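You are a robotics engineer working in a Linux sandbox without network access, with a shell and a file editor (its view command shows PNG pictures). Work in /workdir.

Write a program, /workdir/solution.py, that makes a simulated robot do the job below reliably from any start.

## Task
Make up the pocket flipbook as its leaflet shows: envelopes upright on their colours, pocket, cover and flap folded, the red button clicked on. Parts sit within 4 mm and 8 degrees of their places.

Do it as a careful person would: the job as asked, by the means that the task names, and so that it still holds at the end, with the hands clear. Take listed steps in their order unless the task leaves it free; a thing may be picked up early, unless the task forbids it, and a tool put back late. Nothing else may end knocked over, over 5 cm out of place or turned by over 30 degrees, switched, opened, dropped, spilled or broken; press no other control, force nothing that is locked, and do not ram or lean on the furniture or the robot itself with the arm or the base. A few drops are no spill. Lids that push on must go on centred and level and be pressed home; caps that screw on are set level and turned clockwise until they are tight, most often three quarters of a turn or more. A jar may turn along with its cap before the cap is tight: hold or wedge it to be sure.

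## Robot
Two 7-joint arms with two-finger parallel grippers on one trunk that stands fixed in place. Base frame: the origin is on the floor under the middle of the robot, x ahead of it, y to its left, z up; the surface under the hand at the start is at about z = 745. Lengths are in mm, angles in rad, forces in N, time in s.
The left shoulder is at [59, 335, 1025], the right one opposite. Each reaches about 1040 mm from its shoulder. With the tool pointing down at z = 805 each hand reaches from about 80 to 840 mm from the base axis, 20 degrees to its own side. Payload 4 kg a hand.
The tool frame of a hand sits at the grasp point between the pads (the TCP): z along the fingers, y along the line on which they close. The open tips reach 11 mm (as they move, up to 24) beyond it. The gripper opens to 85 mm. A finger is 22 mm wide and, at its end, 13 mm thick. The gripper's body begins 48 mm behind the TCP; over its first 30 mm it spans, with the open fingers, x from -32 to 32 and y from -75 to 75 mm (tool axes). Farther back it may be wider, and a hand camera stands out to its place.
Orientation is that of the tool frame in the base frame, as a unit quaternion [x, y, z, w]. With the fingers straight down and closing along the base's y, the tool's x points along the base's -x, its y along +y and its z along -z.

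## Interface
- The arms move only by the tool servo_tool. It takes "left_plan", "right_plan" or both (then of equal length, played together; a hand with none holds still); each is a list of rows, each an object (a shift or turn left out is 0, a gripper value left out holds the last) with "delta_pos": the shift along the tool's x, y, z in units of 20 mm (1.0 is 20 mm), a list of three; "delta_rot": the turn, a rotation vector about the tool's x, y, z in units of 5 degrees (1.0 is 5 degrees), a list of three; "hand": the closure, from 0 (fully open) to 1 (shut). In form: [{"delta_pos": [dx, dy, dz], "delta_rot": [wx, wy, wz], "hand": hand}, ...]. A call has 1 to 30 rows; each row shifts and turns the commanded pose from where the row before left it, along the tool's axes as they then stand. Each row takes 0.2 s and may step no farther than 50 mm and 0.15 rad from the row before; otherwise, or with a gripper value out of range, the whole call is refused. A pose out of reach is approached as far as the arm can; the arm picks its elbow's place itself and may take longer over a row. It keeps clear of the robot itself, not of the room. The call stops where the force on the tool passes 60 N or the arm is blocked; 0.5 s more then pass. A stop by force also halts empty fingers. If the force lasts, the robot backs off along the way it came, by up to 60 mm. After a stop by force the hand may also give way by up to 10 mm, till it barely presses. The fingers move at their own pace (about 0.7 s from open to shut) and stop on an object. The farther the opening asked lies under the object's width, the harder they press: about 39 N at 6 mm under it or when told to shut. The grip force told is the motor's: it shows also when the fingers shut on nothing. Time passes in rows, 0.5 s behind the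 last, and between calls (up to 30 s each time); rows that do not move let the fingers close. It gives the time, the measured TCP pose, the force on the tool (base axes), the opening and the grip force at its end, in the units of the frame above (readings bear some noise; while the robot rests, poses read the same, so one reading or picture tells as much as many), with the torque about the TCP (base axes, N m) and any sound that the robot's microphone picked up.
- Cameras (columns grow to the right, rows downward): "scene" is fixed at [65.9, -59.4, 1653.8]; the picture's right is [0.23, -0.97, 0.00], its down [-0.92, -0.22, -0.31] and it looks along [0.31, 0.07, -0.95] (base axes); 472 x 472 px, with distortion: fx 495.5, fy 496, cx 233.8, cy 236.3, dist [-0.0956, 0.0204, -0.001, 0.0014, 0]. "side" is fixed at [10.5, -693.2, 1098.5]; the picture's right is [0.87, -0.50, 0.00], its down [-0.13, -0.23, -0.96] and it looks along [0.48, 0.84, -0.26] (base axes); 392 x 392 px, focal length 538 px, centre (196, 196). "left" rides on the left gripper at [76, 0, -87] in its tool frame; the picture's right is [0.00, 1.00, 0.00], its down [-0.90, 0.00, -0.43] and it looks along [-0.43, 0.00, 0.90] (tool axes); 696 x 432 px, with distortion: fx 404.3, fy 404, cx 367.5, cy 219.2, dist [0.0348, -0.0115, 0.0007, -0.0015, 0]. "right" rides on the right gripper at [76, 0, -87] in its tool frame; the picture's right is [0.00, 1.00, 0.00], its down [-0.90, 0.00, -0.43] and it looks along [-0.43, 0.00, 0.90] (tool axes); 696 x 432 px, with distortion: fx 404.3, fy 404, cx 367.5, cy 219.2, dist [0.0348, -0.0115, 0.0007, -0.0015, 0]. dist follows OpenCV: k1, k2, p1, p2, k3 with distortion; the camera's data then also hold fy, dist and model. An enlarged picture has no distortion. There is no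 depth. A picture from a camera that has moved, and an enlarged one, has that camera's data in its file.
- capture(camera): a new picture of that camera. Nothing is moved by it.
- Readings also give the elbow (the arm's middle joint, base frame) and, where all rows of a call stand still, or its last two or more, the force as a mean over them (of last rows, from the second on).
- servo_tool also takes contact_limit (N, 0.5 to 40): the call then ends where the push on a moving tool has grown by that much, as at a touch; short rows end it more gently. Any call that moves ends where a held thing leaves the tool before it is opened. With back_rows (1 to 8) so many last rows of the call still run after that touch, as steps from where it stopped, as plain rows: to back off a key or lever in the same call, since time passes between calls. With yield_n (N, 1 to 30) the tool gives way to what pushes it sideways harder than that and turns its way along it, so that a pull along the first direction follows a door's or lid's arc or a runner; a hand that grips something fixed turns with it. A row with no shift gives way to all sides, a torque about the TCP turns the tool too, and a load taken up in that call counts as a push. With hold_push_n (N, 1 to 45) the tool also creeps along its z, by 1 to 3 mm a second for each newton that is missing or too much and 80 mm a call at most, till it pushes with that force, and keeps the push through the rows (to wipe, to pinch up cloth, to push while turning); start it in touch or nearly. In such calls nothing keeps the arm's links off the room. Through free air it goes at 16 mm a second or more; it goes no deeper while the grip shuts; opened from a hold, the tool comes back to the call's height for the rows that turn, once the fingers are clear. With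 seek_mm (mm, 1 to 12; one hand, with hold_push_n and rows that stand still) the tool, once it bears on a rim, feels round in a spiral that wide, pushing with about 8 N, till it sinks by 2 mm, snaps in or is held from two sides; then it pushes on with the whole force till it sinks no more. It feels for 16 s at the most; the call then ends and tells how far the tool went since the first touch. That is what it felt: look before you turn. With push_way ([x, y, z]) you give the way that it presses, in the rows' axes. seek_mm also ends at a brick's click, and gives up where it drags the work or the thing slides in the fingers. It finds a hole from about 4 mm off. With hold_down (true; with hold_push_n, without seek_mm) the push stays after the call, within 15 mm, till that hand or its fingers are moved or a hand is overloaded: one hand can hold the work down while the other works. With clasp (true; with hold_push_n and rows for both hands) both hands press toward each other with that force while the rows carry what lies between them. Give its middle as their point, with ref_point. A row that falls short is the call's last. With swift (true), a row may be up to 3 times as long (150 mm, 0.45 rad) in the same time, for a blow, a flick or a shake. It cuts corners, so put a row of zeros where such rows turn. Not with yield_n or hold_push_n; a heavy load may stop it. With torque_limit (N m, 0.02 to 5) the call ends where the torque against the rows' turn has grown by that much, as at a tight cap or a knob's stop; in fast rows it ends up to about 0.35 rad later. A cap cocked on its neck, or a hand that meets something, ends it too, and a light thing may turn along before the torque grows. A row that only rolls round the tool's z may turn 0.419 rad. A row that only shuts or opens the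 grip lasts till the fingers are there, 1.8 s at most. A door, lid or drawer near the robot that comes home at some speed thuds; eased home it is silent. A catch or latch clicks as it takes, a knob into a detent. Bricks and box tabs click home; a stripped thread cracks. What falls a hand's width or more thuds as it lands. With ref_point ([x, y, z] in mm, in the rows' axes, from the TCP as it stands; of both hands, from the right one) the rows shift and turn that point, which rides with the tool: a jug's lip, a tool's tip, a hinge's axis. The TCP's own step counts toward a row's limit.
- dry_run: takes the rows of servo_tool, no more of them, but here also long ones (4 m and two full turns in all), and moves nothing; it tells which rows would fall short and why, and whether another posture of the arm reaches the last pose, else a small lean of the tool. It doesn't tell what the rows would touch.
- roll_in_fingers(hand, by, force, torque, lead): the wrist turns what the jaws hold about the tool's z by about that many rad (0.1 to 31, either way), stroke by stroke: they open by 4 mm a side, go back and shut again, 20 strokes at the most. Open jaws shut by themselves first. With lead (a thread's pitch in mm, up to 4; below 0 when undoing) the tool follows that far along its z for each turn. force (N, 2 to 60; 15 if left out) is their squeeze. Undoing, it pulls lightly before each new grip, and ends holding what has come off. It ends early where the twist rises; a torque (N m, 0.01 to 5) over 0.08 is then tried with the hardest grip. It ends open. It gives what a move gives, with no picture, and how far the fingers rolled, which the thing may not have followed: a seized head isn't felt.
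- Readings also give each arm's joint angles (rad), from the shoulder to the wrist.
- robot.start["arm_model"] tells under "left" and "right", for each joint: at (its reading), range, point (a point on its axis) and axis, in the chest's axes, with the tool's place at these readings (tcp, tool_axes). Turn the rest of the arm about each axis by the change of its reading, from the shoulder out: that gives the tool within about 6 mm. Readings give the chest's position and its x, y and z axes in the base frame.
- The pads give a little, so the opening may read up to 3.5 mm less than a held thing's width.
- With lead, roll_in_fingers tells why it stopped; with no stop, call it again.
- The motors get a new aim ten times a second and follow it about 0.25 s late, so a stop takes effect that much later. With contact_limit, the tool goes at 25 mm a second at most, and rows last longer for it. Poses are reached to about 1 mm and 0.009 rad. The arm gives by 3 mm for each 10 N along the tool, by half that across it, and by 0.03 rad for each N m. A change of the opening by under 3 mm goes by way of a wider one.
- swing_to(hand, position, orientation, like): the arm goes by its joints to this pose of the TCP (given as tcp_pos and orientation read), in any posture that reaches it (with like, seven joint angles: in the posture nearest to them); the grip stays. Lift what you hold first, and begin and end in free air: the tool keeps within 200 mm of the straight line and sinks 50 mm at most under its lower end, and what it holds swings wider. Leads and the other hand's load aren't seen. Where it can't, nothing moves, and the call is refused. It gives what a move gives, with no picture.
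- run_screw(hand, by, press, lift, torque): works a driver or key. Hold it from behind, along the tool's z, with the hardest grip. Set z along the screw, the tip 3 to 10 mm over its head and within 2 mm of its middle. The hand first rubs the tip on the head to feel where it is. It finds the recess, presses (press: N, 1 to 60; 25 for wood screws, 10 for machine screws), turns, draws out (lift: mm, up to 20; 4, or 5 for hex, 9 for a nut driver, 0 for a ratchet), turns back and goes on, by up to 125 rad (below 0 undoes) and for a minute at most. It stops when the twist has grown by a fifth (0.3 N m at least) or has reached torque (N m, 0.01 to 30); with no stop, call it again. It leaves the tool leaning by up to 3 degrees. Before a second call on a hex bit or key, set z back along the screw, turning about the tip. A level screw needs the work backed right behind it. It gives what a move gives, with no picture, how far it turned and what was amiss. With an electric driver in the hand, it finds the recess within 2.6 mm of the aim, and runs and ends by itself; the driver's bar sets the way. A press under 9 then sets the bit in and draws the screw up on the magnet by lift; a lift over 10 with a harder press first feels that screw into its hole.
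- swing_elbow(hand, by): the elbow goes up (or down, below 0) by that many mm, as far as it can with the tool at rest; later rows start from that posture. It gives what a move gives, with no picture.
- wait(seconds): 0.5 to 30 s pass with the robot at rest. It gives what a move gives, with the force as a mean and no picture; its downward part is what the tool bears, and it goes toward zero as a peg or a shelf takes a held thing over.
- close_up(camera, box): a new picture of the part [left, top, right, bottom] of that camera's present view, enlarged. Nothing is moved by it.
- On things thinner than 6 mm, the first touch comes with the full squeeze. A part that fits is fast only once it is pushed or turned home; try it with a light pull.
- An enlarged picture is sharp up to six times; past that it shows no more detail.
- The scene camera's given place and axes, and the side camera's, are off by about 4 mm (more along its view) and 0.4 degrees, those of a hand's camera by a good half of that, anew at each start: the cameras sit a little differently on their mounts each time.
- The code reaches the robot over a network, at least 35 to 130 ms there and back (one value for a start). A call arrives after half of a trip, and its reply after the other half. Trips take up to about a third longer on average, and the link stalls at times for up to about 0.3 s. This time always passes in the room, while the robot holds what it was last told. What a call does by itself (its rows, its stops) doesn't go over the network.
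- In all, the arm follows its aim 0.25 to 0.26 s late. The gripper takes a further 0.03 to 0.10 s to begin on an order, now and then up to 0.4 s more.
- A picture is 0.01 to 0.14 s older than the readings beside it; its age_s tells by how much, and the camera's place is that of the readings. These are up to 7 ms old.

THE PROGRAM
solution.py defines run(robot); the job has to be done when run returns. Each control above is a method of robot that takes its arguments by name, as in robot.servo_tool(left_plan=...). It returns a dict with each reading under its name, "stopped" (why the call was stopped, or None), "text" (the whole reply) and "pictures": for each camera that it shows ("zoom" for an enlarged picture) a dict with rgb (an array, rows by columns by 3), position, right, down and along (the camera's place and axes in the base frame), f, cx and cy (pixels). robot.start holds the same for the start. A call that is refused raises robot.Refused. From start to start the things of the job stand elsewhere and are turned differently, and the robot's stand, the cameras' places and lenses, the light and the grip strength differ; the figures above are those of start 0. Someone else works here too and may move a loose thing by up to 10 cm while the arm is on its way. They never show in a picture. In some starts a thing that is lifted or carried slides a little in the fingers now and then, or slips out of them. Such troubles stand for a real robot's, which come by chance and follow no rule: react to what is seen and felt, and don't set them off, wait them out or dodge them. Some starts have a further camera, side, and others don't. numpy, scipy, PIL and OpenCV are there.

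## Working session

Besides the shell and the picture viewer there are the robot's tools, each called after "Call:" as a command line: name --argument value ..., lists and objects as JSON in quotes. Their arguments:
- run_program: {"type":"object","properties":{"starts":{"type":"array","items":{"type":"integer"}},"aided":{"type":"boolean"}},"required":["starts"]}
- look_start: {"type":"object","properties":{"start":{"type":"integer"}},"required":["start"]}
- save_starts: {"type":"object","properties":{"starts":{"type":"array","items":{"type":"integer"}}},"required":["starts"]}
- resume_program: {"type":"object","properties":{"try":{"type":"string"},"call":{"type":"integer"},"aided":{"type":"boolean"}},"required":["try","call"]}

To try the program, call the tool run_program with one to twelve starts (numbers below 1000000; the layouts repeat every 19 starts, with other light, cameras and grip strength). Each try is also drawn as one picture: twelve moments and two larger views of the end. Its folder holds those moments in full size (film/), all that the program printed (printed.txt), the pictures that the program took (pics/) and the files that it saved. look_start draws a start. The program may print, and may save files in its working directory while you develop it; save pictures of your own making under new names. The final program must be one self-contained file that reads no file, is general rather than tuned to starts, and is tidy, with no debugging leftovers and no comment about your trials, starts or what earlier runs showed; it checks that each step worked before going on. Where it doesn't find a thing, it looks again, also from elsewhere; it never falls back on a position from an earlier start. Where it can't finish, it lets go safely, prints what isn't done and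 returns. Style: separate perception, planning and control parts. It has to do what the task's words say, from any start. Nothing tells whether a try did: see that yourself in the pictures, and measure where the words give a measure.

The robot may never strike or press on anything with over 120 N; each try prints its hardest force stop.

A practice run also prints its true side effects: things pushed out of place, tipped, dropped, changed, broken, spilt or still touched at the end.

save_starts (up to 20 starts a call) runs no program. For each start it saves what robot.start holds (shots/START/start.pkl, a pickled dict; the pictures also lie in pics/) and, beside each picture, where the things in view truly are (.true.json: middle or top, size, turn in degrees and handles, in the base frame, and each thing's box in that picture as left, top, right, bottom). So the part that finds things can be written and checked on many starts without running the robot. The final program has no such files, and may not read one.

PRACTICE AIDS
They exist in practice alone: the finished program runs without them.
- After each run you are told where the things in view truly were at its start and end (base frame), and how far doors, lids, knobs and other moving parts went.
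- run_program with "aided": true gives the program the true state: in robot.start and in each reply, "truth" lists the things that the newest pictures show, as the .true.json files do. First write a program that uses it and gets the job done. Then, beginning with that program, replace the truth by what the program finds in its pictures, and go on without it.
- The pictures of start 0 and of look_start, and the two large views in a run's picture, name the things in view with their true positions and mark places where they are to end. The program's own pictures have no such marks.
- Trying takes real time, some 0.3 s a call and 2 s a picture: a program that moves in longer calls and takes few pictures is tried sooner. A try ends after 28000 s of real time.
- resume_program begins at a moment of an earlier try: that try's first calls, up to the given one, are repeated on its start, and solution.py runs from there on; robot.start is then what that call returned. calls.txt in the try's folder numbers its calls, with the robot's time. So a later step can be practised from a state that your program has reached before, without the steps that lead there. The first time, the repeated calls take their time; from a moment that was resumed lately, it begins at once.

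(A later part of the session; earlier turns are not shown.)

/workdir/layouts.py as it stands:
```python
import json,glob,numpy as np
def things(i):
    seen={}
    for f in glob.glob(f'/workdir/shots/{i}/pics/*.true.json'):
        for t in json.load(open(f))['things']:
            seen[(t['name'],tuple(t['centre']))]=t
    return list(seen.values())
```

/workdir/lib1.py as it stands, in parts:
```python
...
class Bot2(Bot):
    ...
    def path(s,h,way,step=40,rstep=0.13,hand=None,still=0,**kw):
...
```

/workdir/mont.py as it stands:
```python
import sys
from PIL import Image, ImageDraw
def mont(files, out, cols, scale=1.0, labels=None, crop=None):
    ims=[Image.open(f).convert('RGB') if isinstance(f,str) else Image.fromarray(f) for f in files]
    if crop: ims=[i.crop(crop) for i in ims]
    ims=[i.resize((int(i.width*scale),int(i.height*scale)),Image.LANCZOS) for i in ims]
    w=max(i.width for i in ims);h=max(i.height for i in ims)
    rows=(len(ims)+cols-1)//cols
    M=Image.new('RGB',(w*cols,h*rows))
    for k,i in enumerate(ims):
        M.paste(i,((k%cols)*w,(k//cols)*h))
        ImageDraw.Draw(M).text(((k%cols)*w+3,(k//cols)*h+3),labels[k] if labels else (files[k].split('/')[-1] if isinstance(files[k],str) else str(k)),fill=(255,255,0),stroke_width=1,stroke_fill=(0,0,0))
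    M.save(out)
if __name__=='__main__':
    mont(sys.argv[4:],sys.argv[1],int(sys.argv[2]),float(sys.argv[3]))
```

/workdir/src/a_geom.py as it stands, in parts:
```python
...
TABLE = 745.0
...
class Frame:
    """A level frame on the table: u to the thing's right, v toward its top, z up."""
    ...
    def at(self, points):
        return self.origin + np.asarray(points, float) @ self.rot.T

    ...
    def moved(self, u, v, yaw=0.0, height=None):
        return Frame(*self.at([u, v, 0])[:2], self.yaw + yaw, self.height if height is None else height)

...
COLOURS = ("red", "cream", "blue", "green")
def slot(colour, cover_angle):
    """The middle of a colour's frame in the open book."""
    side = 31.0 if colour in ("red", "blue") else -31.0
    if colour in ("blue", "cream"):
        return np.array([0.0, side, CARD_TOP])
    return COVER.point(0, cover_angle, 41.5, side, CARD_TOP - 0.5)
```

Call:
run_program --starts '[5,23,26]' --aided true

```text
start 5: the program ran to its end; ended at 203 s after 119 calls; force stops 0; side effects: none; picture: runs/048_start5/film.png
truly, at the start (base frame, mm): scored flipbook middle [381.0, -38.0, 755.0], turned -96.0 degrees; hook-backed envelope middle [412.0, 212.0, 759.0], turned -87.0 degrees; hook-backed envelope middle [297.0, -158.0, 759.0], turned -106.0 degrees; hook-backed envelope middle [379.0, -182.0, 759.0], turned -106.0 degrees; hook-backed envelope middle [326.0, 207.0, 759.0], turned -87.0 degrees; closure button middle [276.0, 118.0, 751.0], turned 149.0 degrees; pocket flipbook leaflet middle [608.0, 22.0, 878.0], turned -77.0 degrees; envelope rest middle [369.0, 210.0, 751.0], turned 3.0 degrees; scored flipbook cover middle [391.0, 55.0, 751.0], turned to 6.9 degrees (shut 90.0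, open 0.0); snowy roof middle [372.0, 298.0, 775.0], turned -90.0 degrees; tall fir half middle [531.0, 310.0, 797.0], turned -90.0 degrees; window wall middle [469.0, 330.0, 780.0], turned -90.0 degrees; scored flipbook spine middle [386.0, 9.0, 746.0], turned to -0.0 degrees (shut 90.0, open 0.0); envelope rest middle [338.0, -170.0, 751.0], turned -16.0 degrees; scored flipbook closure flap middle [374.0, -108.0, 752.0], turned to 22.0 degrees (shut 90.0, open 0.0); gable wall middle [531.0, 394.0, 806.0], turned -90.0 degrees
truly, at the end (base frame, mm): scored flipbook middle [381.0, -38.0, 755.0], turned -96.0 degrees; hook-backed envelope middle [411.0, 216.0, 759.0], turned -86.0 degrees; hook-backed envelope middle [360.0, 57.0, 749.0], turned -96.0 degrees; hook-backed envelope middle [412.0, -42.0, 748.0], turned -96.0 degrees; hook-backed envelope middle [350.0, -35.0, 748.0], turned -96.0 degrees; closure button middle [276.0, 118.0, 751.0], turned 149.0 degrees; short fir half middle [469.0, 414.0, 785.0], turned -90.0 degrees; door wall middle [469.0, 498.0, 796.0], turned -90.0 degrees; snowy roof middle [372.0, 298.0, 775.0], turned -90.0 degrees; village base middle [300.0, 530.0, 754.0], turned -90.0 degrees; window wall middle [469.0, 330.0, 780.0], turned -90.0 degrees; gable wall middle [531.0, 394.0, 806.0], turned -90.0 degrees; battery tea light middle [270.0, 305.0, 763.0], turned -90.0 degrees; window wall middle [469.0, 582.0, 790.0], turned -90.0 degrees; window wall middle [531.0, 478.0, 790.0], turned -90.0 degrees; tall fir half middle [531.0, 310.0, 797.0], turned -90.0 degrees
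truly, parts that move: scored flipbook cover turns from 90 (shut) to 0 (open) degrees: 6.9 at the start, 2.8 to 6.9 on the way, 4.1 at the end; scored flipbook spine turns from 90 (shut) to 0 (open) degrees: -0 at the start, -3.2 to 0.6 on the way, -2.3 at the end; scored flipbook closure flap turns from 90 (shut) to 0 (open) degrees: 22 at the start, 22 to 22 on the way, 22 at the end; scored flipbook wing turns from 90 (shut) to 0 (open) degrees: -0 at the start, -0 to 0.5 on the way, 0.5 at the end; scored flipbook pocket turns from 90 (shut) to 0 (open) degrees: 20 at the start, 20 to 20 on the way, 20 at the end; scored flipbook gusset turns from 90 (shut) to 0 (open) degrees: -0 at the start, -0 to 0.9 on the way, 0.9 at the end
red 62.1 15.4
cream 61.8 13.7
blue 62.1 15.7
green 62.2 15.6

start 23: the program ran to its end; ended at 192 s after 100 calls; force stops 0; side effects: none; picture: runs/048_start23/film.png
truly, at the start (base frame, mm): scored flipbook middle [521.0, -45.0, 755.0], turned -111.0 degrees; hook-backed envelope middle [748.0, 43.0, 759.0], turned -132.0 degrees; hook-backed envelope middle [397.0, -134.0, 759.0], turned -134.0 degrees; hook-backed envelope middle [459.0, -194.0, 759.0], turned -134.0 degrees; hook-backed envelope middle [684.0, 101.0, 759.0], turned -132.0 degrees; closure button middle [407.0, -9.0, 751.0], turned 132.0 degrees; envelope rest middle [428.0, -164.0, 751.0], turned -44.0 degrees; scored flipbook closure flap middle [496.0, -111.0, 752.0], turned to 22.0 degrees (shut 90.0, open 0.0); scored flipbook wing middle [504.0, -91.0, 746.0], turned to -0.0 degrees (shut 90.0, open 0.0); pocket flipbook leaflet middle [744.0, -286.0, 878.0], turned -134.0 degrees; scored flipbook cover middle [554.0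, 42.0, 751.0], turned to 6.9 degrees (shut 90.0, open 0.0); battery tea light middle [689.0, 237.0, 763.0], turned -135.0 degrees; scored flipbook pocket middle [443.0, -28.0, 751.0], turned to 20.0 degrees (shut 90.0, open 0.0); scored flipbook spine middle [538.0, -1.0, 746.0], turned to -0.0 degrees (shut 90.0, open 0.0); scored flipbook gusset middle [462.0, -23.0, 746.0], turned to -0.0 degrees (shut 90.0, open 0.0); snowy roof middle [757.0, 160.0, 775.0], turned -135.0 degrees
truly, at the end (base frame, mm): scored flipbook middle [521.0, -45.0, 755.0], turned -111.0 degrees; hook-backed envelope middle [748.0, 43.0, 759.0], turned -132.0 degrees; hook-backed envelope middle [526.0, 53.0, 749.0], turned -111.0 degrees; hook-backed envelope middle [550.0, -56.0, 748.0], turned -111.0 degrees; hook-backed envelope middle [493.0, -35.0, 748.0], turned -111.0 degrees; closure button middle [407.0, -9.0, 751.0], turned 132.0 degrees; envelope rest middle [428.0, -164.0, 751.0], turned -44.0 degrees; scored flipbook closure flap middle [496.0, -111.0, 752.0], turned to 22.0 degrees (shut 90.0, open 0.0)
truly, parts that move: scored flipbook closure flap turns from 90 (shut) to 0 (open) degrees: 22 at the start, 22 to 22 on the way, 22 at the end; scored flipbook wing turns from 90 (shut) to 0 (open) degrees: -0 at the start, -0 to 0.5 on the way, 0.5 at the end; scored flipbook cover turns from 90 (shut) to 0 (open) degrees: 6.9 at the start, 2.9 to 6.9 on the way, 4.1 at the end; scored flipbook pocket turns from 90 (shut) to 0 (open) degrees: 20 at the start, 20 to 20 on the way, 20 at the end; scored flipbook spine turns from 90 (shut) to 0 (open) degrees: -0 at the start, -3.2 to 0.6 on the way, -2.3 at the end; scored flipbook gusset turns from 90 (shut) to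 0 (open) degrees: -0 at the start, -0 to 0.9 on the way, 0.9 at the end
skip red
ease left 0.246395385208658
cream 62.0 16.7
blue 62.2 16.5
green 61.8 15.6

start 26: the program ran to its end; ended at 189 s after 105 calls; force stops 0; side effects: none; picture: runs/048_start26/film.png
truly, at the start (base frame, mm): scored flipbook middle [372.0, 70.0, 755.0], turned -110.0 degrees; hook-backed envelope middle [348.0, 257.0, 759.0], turned -77.0 degrees; hook-backed envelope middle [298.0, -104.0, 759.0], turned -111.0 degrees; hook-backed envelope middle [378.0, -136.0, 759.0], turned -111.0 degrees; hook-backed envelope middle [265.0, 237.0, 759.0], turned -77.0 degrees; closure button middle [504.0, -165.0, 751.0], turned -15.0 degrees; gable wall middle [531.0, 444.0, 806.0], turned -90.0 degrees; tall fir half middle [531.0, 360.0, 797.0], turned -90.0 degrees; window wall middle [469.0, 380.0, 780.0], turned -90.0 degrees; short fir half middle [469.0, 464.0, 785.0], turned -90.0 degrees; window wall middle [531.0, 528.0, 790.0], turned -90.0 degrees; door wall middle [469.0, 548.0, 796.0], turned -90.0 degrees; scored flipbook closure flap middle [348.0, 4.0, 752.0], turned to 22.0 degrees (shut 90.0, open 0.0); snowy roof middle [372.0, 348.0, 775.0], turned -90.0 degrees; scored flipbook wing middle [355.0, 25.0, 746.0], turned to -0.0 degrees (shut 90.0, open 0.0); envelope rest middle [338.0, -120.0, 751.0], turned -21.0 degrees
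truly, at the end (base frame, mm): scored flipbook middle [372.0, 70.0, 755.0], turned -110.0 degrees; hook-backed envelope middle [435.0, 148.0, 748.0], turned -110.0 degrees; hook-backed envelope middle [375.0, 168.0, 748.0], turned -110.0 degrees; hook-backed envelope middle [402.0, 60.0, 748.0], turned -110.0 degrees; hook-backed envelope middle [265.0, 237.0, 759.0], turned -77.0 degrees; closure button middle [504.0, -165.0, 751.0], turned -15.0 degrees; snowy roof middle [372.0, 348.0, 775.0], turned -90.0 degrees; short fir half middle [469.0, 464.0, 785.0], turned -90.0 degrees; window wall middle [469.0, 380.0, 780.0], turned -90.0 degrees; battery tea light middle [270.0, 355.0, 763.0], turned -90.0 degrees; door wall middle [469.0, 548.0, 796.0], turned -90.0 degrees; gable wall middle [531.0, 444.0, 806.0], turned -90.0 degrees; village base middle [300.0, 580.0, 754.0], turned -90.0 degrees; tall fir half middle [531.0, 360.0, 797.0], turned -90.0 degrees; window wall middle [531.0, 528.0, 790.0], turned -90.0 degrees; envelope rest middle [307.0, 247.0, 751.0], turned 13.0 degrees
truly, parts that move: scored flipbook closure flap turns from 90 (shut) to 0 (open) degrees: 22 at the start, 22 to 22 on the way, 22 at the end; scored flipbook wing turns from 90 (shut) to 0 (open) degrees: -0 at the start, -0 to 0.4 on the way, 0.4 at the end; scored flipbook cover turns from 90 (shut) to 0 (open) degrees: 6.9 at the start, 3 to 6.9 on the way, 3.3 at the end; scored flipbook pocket turns from 90 (shut) to 0 (open) degrees: 20 at the start, 20 to 20 on the way, 20 at the end; scored flipbook gusset turns from 90 (shut) to 0 (open) degrees: -0 at the start, -0 to 0.3 on the way, 0.3 at the end; scored flipbook spine turns from 90 (shut) to 0 (open) degrees: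 -0 at the start, -3.2 to 0.4 on the way, -3.1 at the end
red 62.0 21.5
skip cream
blue 61.8 22.5
green 62.1 21.8
```

```bash
cd /workdir; d=runs/048_start5; python3 mont.py view/a.png 4 0.68 $d/out_left.png $d/out_right.png $d/book_left0.png $d/book_left1.png $d/red_above.png $d/red_between.png $d/red_lifted.png $d/red_over.png $d/cream_above.png $d/cream_lifted.png $d/cream_over.png $d/cream_placed.png $d/blue_above.png $d/blue_lifted.png $d/blue_over.png $d/book_done.png
```

```text
(no output)
```

View /workdir/view/a.png

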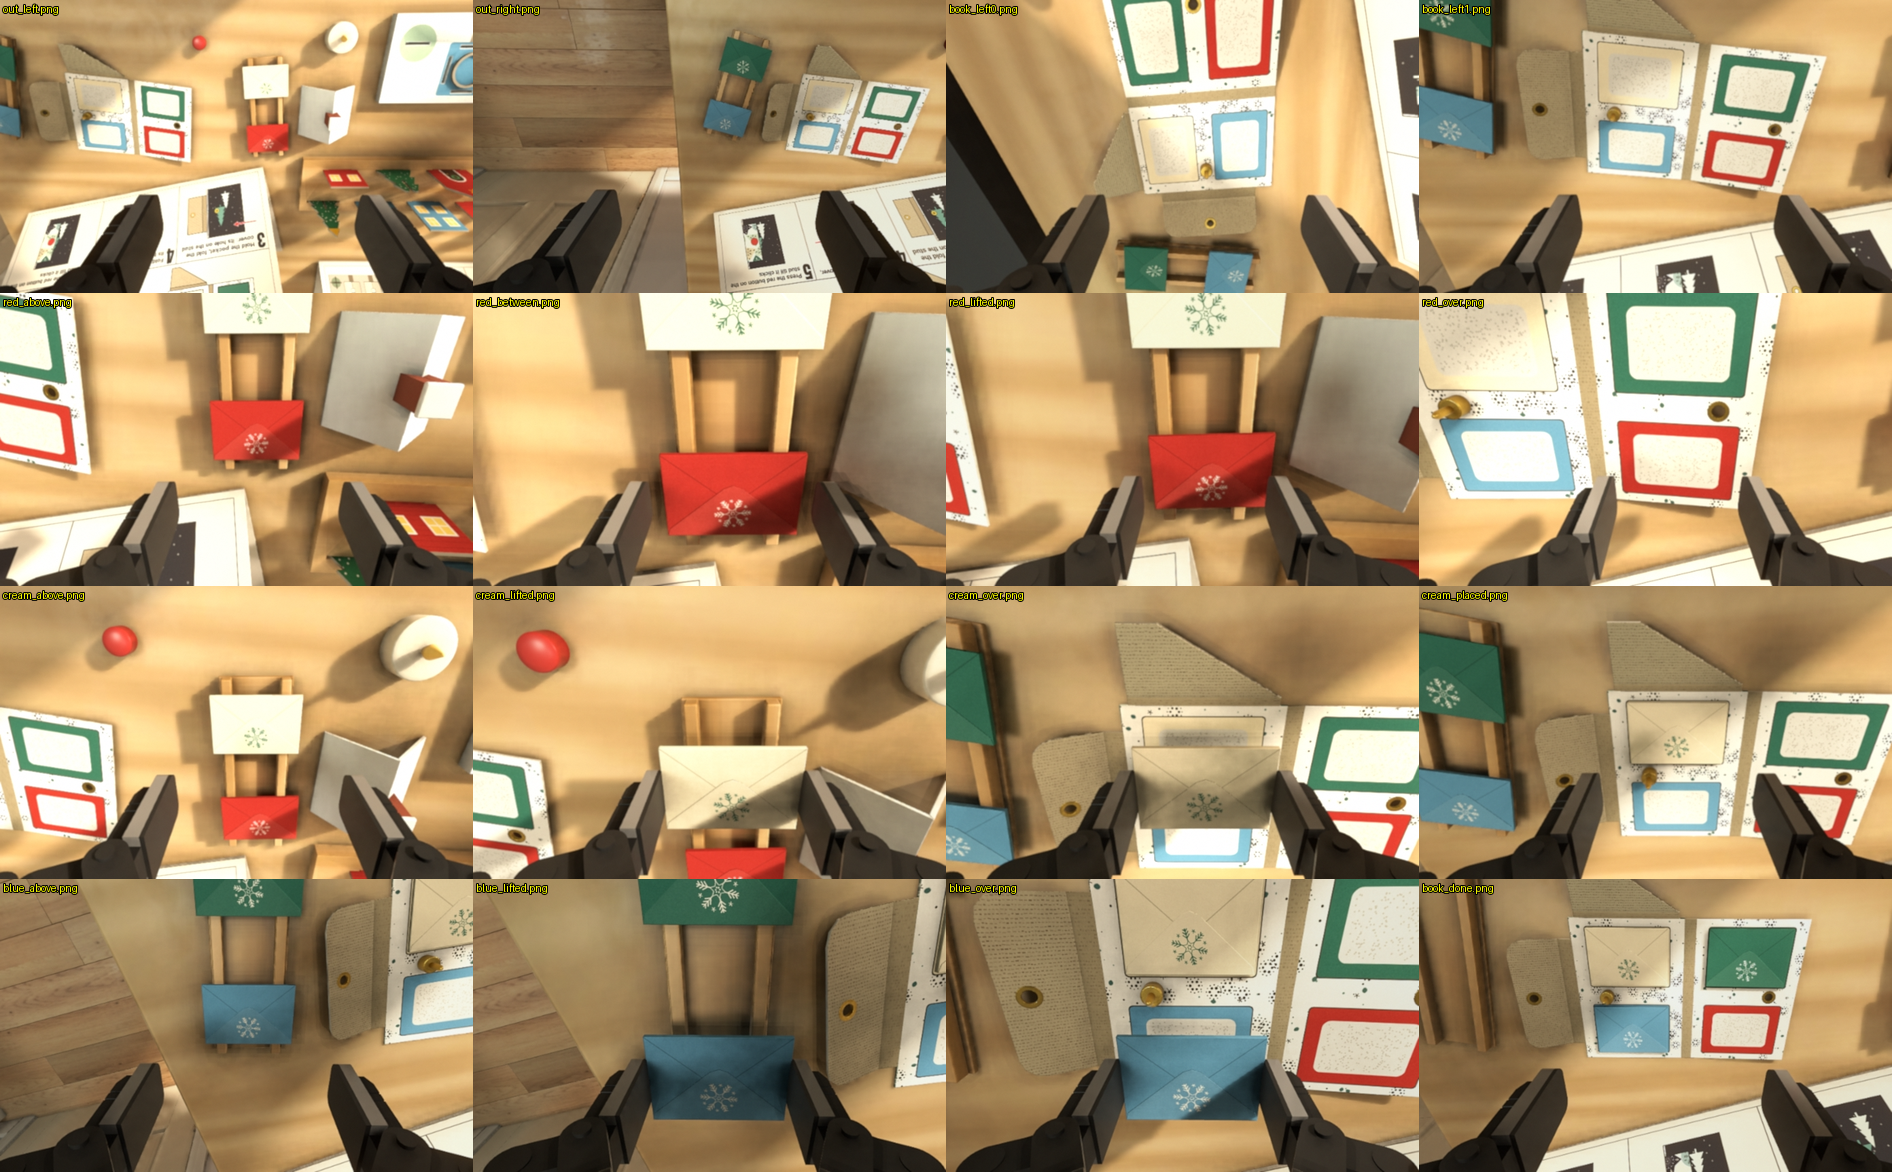

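```bash
cd /workdir; cat > src/b_view.py <<'E'


# ======================================================================== perception

class View:
    """A picture with its camera's place and lens."""

    def __init__(self, picture, correction=np.zeros(3)):
        self.rgb = np.asarray(picture["rgb"], np.float32)
        self.axes = np.column_stack([picture["right"], picture["down"], picture["along"]])
        self.position = np.array(picture["position"], float) + self.axes @ correction
        self.focal = np.array([picture["f"], picture.get("fy", picture["f"])])
        self.centre = np.array([picture["cx"], picture["cy"]])
        self.dist = picture.get("dist", (0, 0, 0, 0, 0))
        self.size = np.array(self.rgb.shape[1::-1])

    def project(self, points):
        """Pixels (counted from the picture's corner) of points in the base frame."""
        seen = (points - self.position) @ self.axes
        x, y = (np.clip(seen[..., k] / np.maximum(seen[..., 2], 1.0), -1.3, 1.3) for k in (0, 1))
        k1, k2, p1, p2, k3 = self.dist
        r2 = x * x + y * y
        gain = 1 + r2 * (k1 + r2 * (k2 + r2 * k3))
        return self.centre + self.focal * np.stack([x * gain + 2 * p1 * x * y + p2 * (r2 + 2 * x * x),
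                                                    y * gain + p1 * (r2 + 2 * y * y) + 2 * p2 * x * y], -1)

    def shows(self, pixels, margin=2):
        return np.all((pixels > margin) & (pixels < self.size - margin), -1)

    def sample(self, pixels, image=None):
        """Colours at a grid of pixels."""
        grid = (pixels - 0.5).astype(np.float32)
        return cv2.remap(self.rgb if image is None else image, grid[..., 0], grid[..., 1], cv2.INTER_LINEAR,
                         borderMode=cv2.BORDER_REPLICATE)
E
cat > dev.py <<'E'
import glob,pickle,json,os,time
from PIL import Image
exec(''.join(open(f).read() for f in sorted(glob.glob('/workdir/src/[a-e]_*.py'))))
np.set_printoptions(precision=2,suppress=True,linewidth=170)
from layouts import things
from mont import mont
def load(n):
    p=pickle.load(open(n+'.pkl','rb')); p['rgb']=np.array(Image.open(n+'.png').convert('RGB')); return p
SHOTS=sorted(int(os.path.basename(d)) for d in glob.glob('/workdir/shots/*'))
def shot(i,cam): return pickle.load(open(f'/workdir/shots/{i}/start.pkl','rb'))['pictures'][cam]
LAYT={}
def layout(i):
    i%=19
    if i in LAYT: return LAYT[i]
    T={}
    for k in SHOTS:
        if k%19==i:
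            for t in things(k): T[t['name'],tuple(np.round(np.array(t['centre'])/4))]=t
    for f in glob.glob('/workdir/runs/*/out_*.pkl')+glob.glob('/workdir/runs/*/scene.pkl'):
        if int(f.split('start')[1].split('/')[0])%19==i:
            for t in pickle.load(open(f,'rb'))['truth'] or []: T[t['name'],tuple(np.round(np.array(t['centre'])/4))]=t
    T=list(T.values()); fr=lambda t,h=0:Frame(*t['centre'][:2],t['yaw'],h); o={}
    o['book']=fr([t for t in T if t['name']=='scored flipbook'][0])
    env=sorted([t for t in T if 'hook' in t['name']],key=lambda t:-t['centre'][1])
    env=[t for k,t in enumerate(env) if all(np.linalg.norm(np.array(t['centre'])-e['centre'])>10 for e in env[:k])]
    for pair,names in((env[:2],('cream','red')),(env[2:],('green','blue'))):
        for t,n in zip(sorted(pair,key=lambda t:t['centre'][0]),names): o[n]=fr(t,13)
    o['button']=fr([t for t in T if 'button' in t['name']][0])
    l=[t for t in T if t['name']=='pocket flipbook leaflet']; o['leaflet']=fr(l[0]).moved(0,-96.5) if l else None
    o['all']=T; LAYT[i]=o; return o
E
cat > t9.py <<'E'
exec(open('dev.py').read())
rows={}
for i in SHOTS:
    v=View(shot(i,'scene')); l=layout(i); B=l['book']
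    def col(P): return np.median(v.sample(v.project(np.array(P))[None])[0],0)
    g=np.array([[a,b,3] for a in(-20,-10,10,20) for b in(-14,-7,0)])
    P={n:l[n].at(g) for n in COLOURS}
    P['wood']=B.at([[u,vv,0] for u in range(-130,50,10) for vv in(-110,72)])
    P['patch']=B.at(np.array([[u,vv,5] for u in(-105,-95,-85) for vv in(-35,-28,28,35)]))
    P['kraft']=B.at([[65,vv,5] for vv in(-30,-20,20,30)]); P['button']=l['button'].at([[0,0,12],[2,0,12],[-2,0,12]])
    if l['leaflet']: P['leaf']=l['leaflet'].at([[u,4,6] for u in range(-180,180,20)])
    w=col(P['wood'])
    f=lambda c:np.array([np.log((c[0]+10)/(c[1]+10)),np.log((c[2]+10)/(c[1]+10)),np.log(c[1]+10)])
    rows.setdefault('woodabs',[]).append(f(w))
    for n in P: rows.setdefault(n,[]).append(f(col(P[n]))-f(w))
for n,r in rows.items(): print(n,*np.percentile(r,[5,25,50,75,95],axis=0).T)
print([i for i in range(19) if not layout(i)['leaflet']])
ims=[]
for f in ['runs/048_start5/out_left','runs/048_start5/out_right','runs/048_start23/out_left','runs/048_start23/out_right','runs/048_start26/out_left','runs/048_start26/out_right','runs/048_start5/scene','runs/048_start23/scene','runs/048_start26/scene']:
    v=View(load(f)); X,Y=np.meshgrid(np.arange(450,-450,-1.5),np.arange(850,150,-1.5)); px=v.project(np.stack([Y,X,X*0+TABLE],-1)); ims.append((v.sample(px)*v.shows(px)[...,None]).astype(np.uint8))
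mont(ims,'view/a.png',3)
E
python3 t9.py
```

```text
woodabs [0.13 0.16 0.18 0.2  0.22] [-0.39 -0.37 -0.33 -0.31 -0.27] [4.92 5.06 5.16 5.21 5.29]
red [0.87 0.94 0.95 0.97 0.98] [0.12 0.14 0.16 0.18 0.19] [-1.1  -1.06 -1.03 -0.99 -0.85]
cream [-0.2  -0.15 -0.11 -0.11 -0.09] [0.11 0.13 0.15 0.18 0.24] [0.27 0.29 0.3  0.36 0.45]
blue [-0.58 -0.57 -0.56 -0.54 -0.48] [0.41 0.42 0.44 0.45 0.46] [-0.35 -0.17 -0.1  -0.07  0.01]
green [-0.8  -0.79 -0.78 -0.75 -0.72] [0.07 0.09 0.1  0.11 0.12] [-0.57 -0.45 -0.41 -0.37 -0.31]
wood [0. 0. 0. 0. 0.] [0. 0. 0. 0. 0.] [0. 0. 0. 0. 0.]
patch [-0.19 -0.15 -0.14 -0.14 -0.13] [0.21 0.23 0.24 0.26 0.28] [0.25 0.27 0.28 0.32 0.38]
kraft [-0.09 -0.08 -0.08 -0.07 -0.06] [0.05 0.08 0.09 0.1  0.12] [-0.14 -0.06 -0.04  0.    0.16]
button [0.08 0.38 0.58 0.65 0.75] [-0.02  0.04  0.12  0.18  0.22] [-1.   -0.88 -0.74 -0.49 -0.18]
leaf [-0.13 -0.11 -0.1  -0.09 -0.  ] [-0.03  0.15  0.2   0.21  0.21] [-0.36 -0.12  0.03  0.12  0.28]
[3, 4, 6, 9, 10, 12, 15]
```

View /workdir/view/a.png

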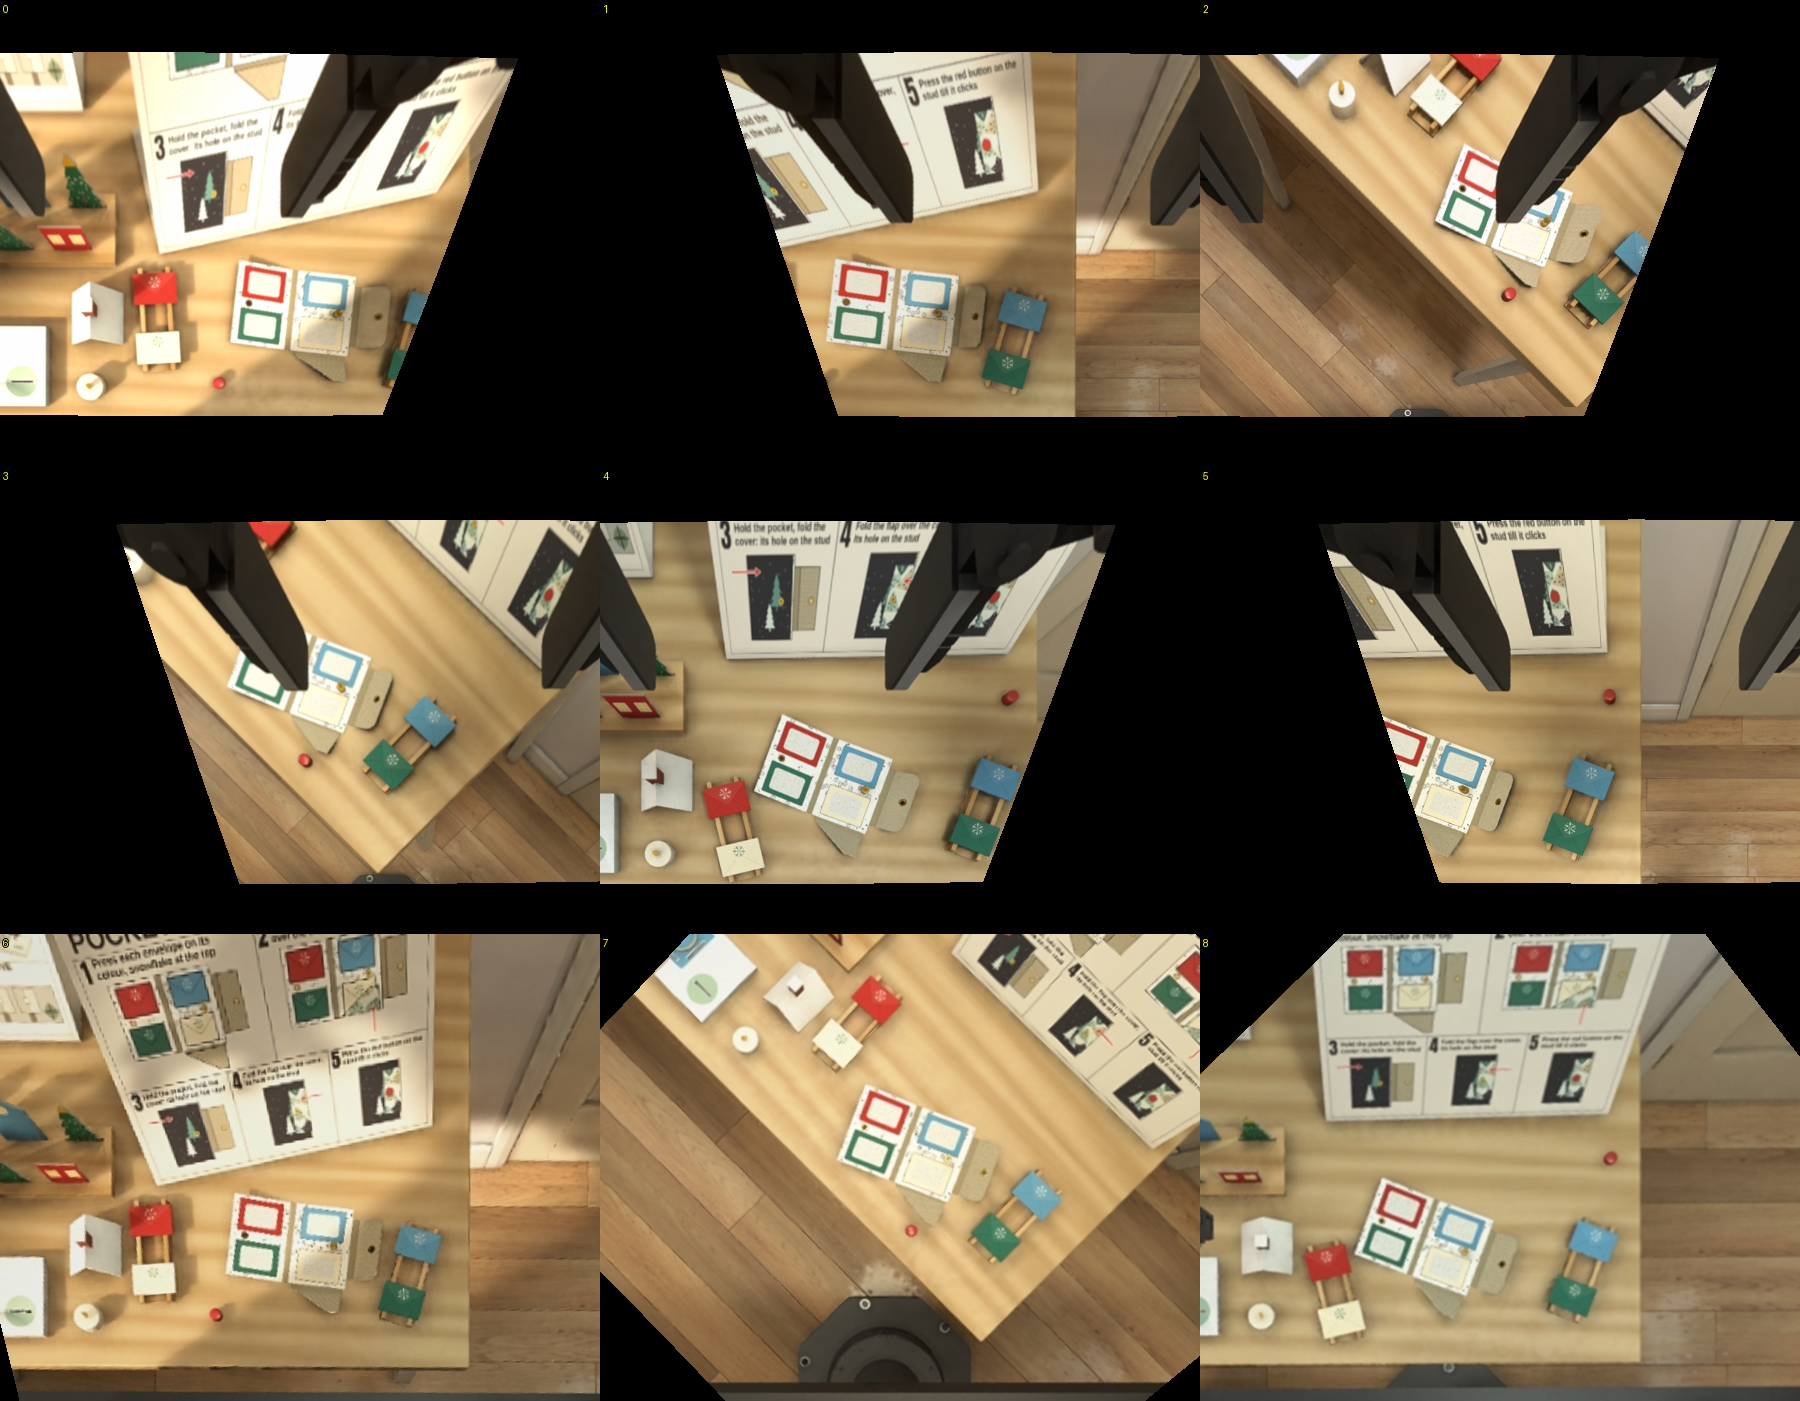

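```bash
cd /workdir; cat > t9.py <<'E'
exec(open('dev.py').read())
ims=[]
def chroma(rgb):
    l=np.log(rgb+10); return np.stack([l[...,0]-l[...,1],l[...,2]-l[...,1],l[...,1]],-1)
for st,n,k in [(5,'cream','above'),(5,'cream','placed'),(23,'cream','above'),(23,'cream','placed'),(5,'red','above'),(26,'blue','placed'),(23,'green','over'),(5,'cream','over')]:
    v=View(load(f'runs/048_start{st}/{n}_{k}')); l=layout(st)
    F=l[n].moved(0,0,height=16) if k=='above' else l['book'].moved(*slot(n,5)[:2],height=4.2 if k=='placed' else 35+(4 if n=='green' else 0))
    X,Y=np.meshgrid(np.arange(-45,45,.3),np.arange(36,-36,-.3)); px=v.project(F.at(np.stack([X,Y,X*0],-1))); c=v.sample(px); ch=chroma(c)
    g=lambda x,lo,hi:np.repeat(np.clip((x-lo)/(hi-lo)*255,0,255)[...,None],3,-1).astype(np.uint8)
    ims+=[c.astype(np.uint8),g(ch[...,0],-.3,.4) if n=='cream' else g(ch[...,0],-.8,1.3),g(ch[...,1],-.55,.15)]
    print(st,n,k,ch[130:150,130:170].mean((0,1)),ch[100:140,:25].mean((0,1)))
mont(ims,'view/a.png',6)
E
python3 t9.py
```

```text
5 cream above [-0.   -0.09  5.58] [ 0.25 -0.47  5.14]
5 cream placed [ 0.11 -0.26  5.34] [ 0.03 -0.11  5.54]
23 cream above [ 0.07 -0.19  5.47] [ 0.18 -0.32  5.13]
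23 cream placed [ 0.09 -0.21  5.36] [ 0.1  -0.22  5.08]
5 red above [ 1.17 -0.23  4.33] [ 0.31 -0.41  4.5 ]
26 blue placed [-0.4   0.09  5.  ] [ 0.04 -0.18  5.02]
23 green over [-0.58 -0.26  4.29] [ 0.15 -0.3   4.1 ]
5 cream over [ 0.11 -0.28  5.19] [ 0.12 -0.22  4.18]
```

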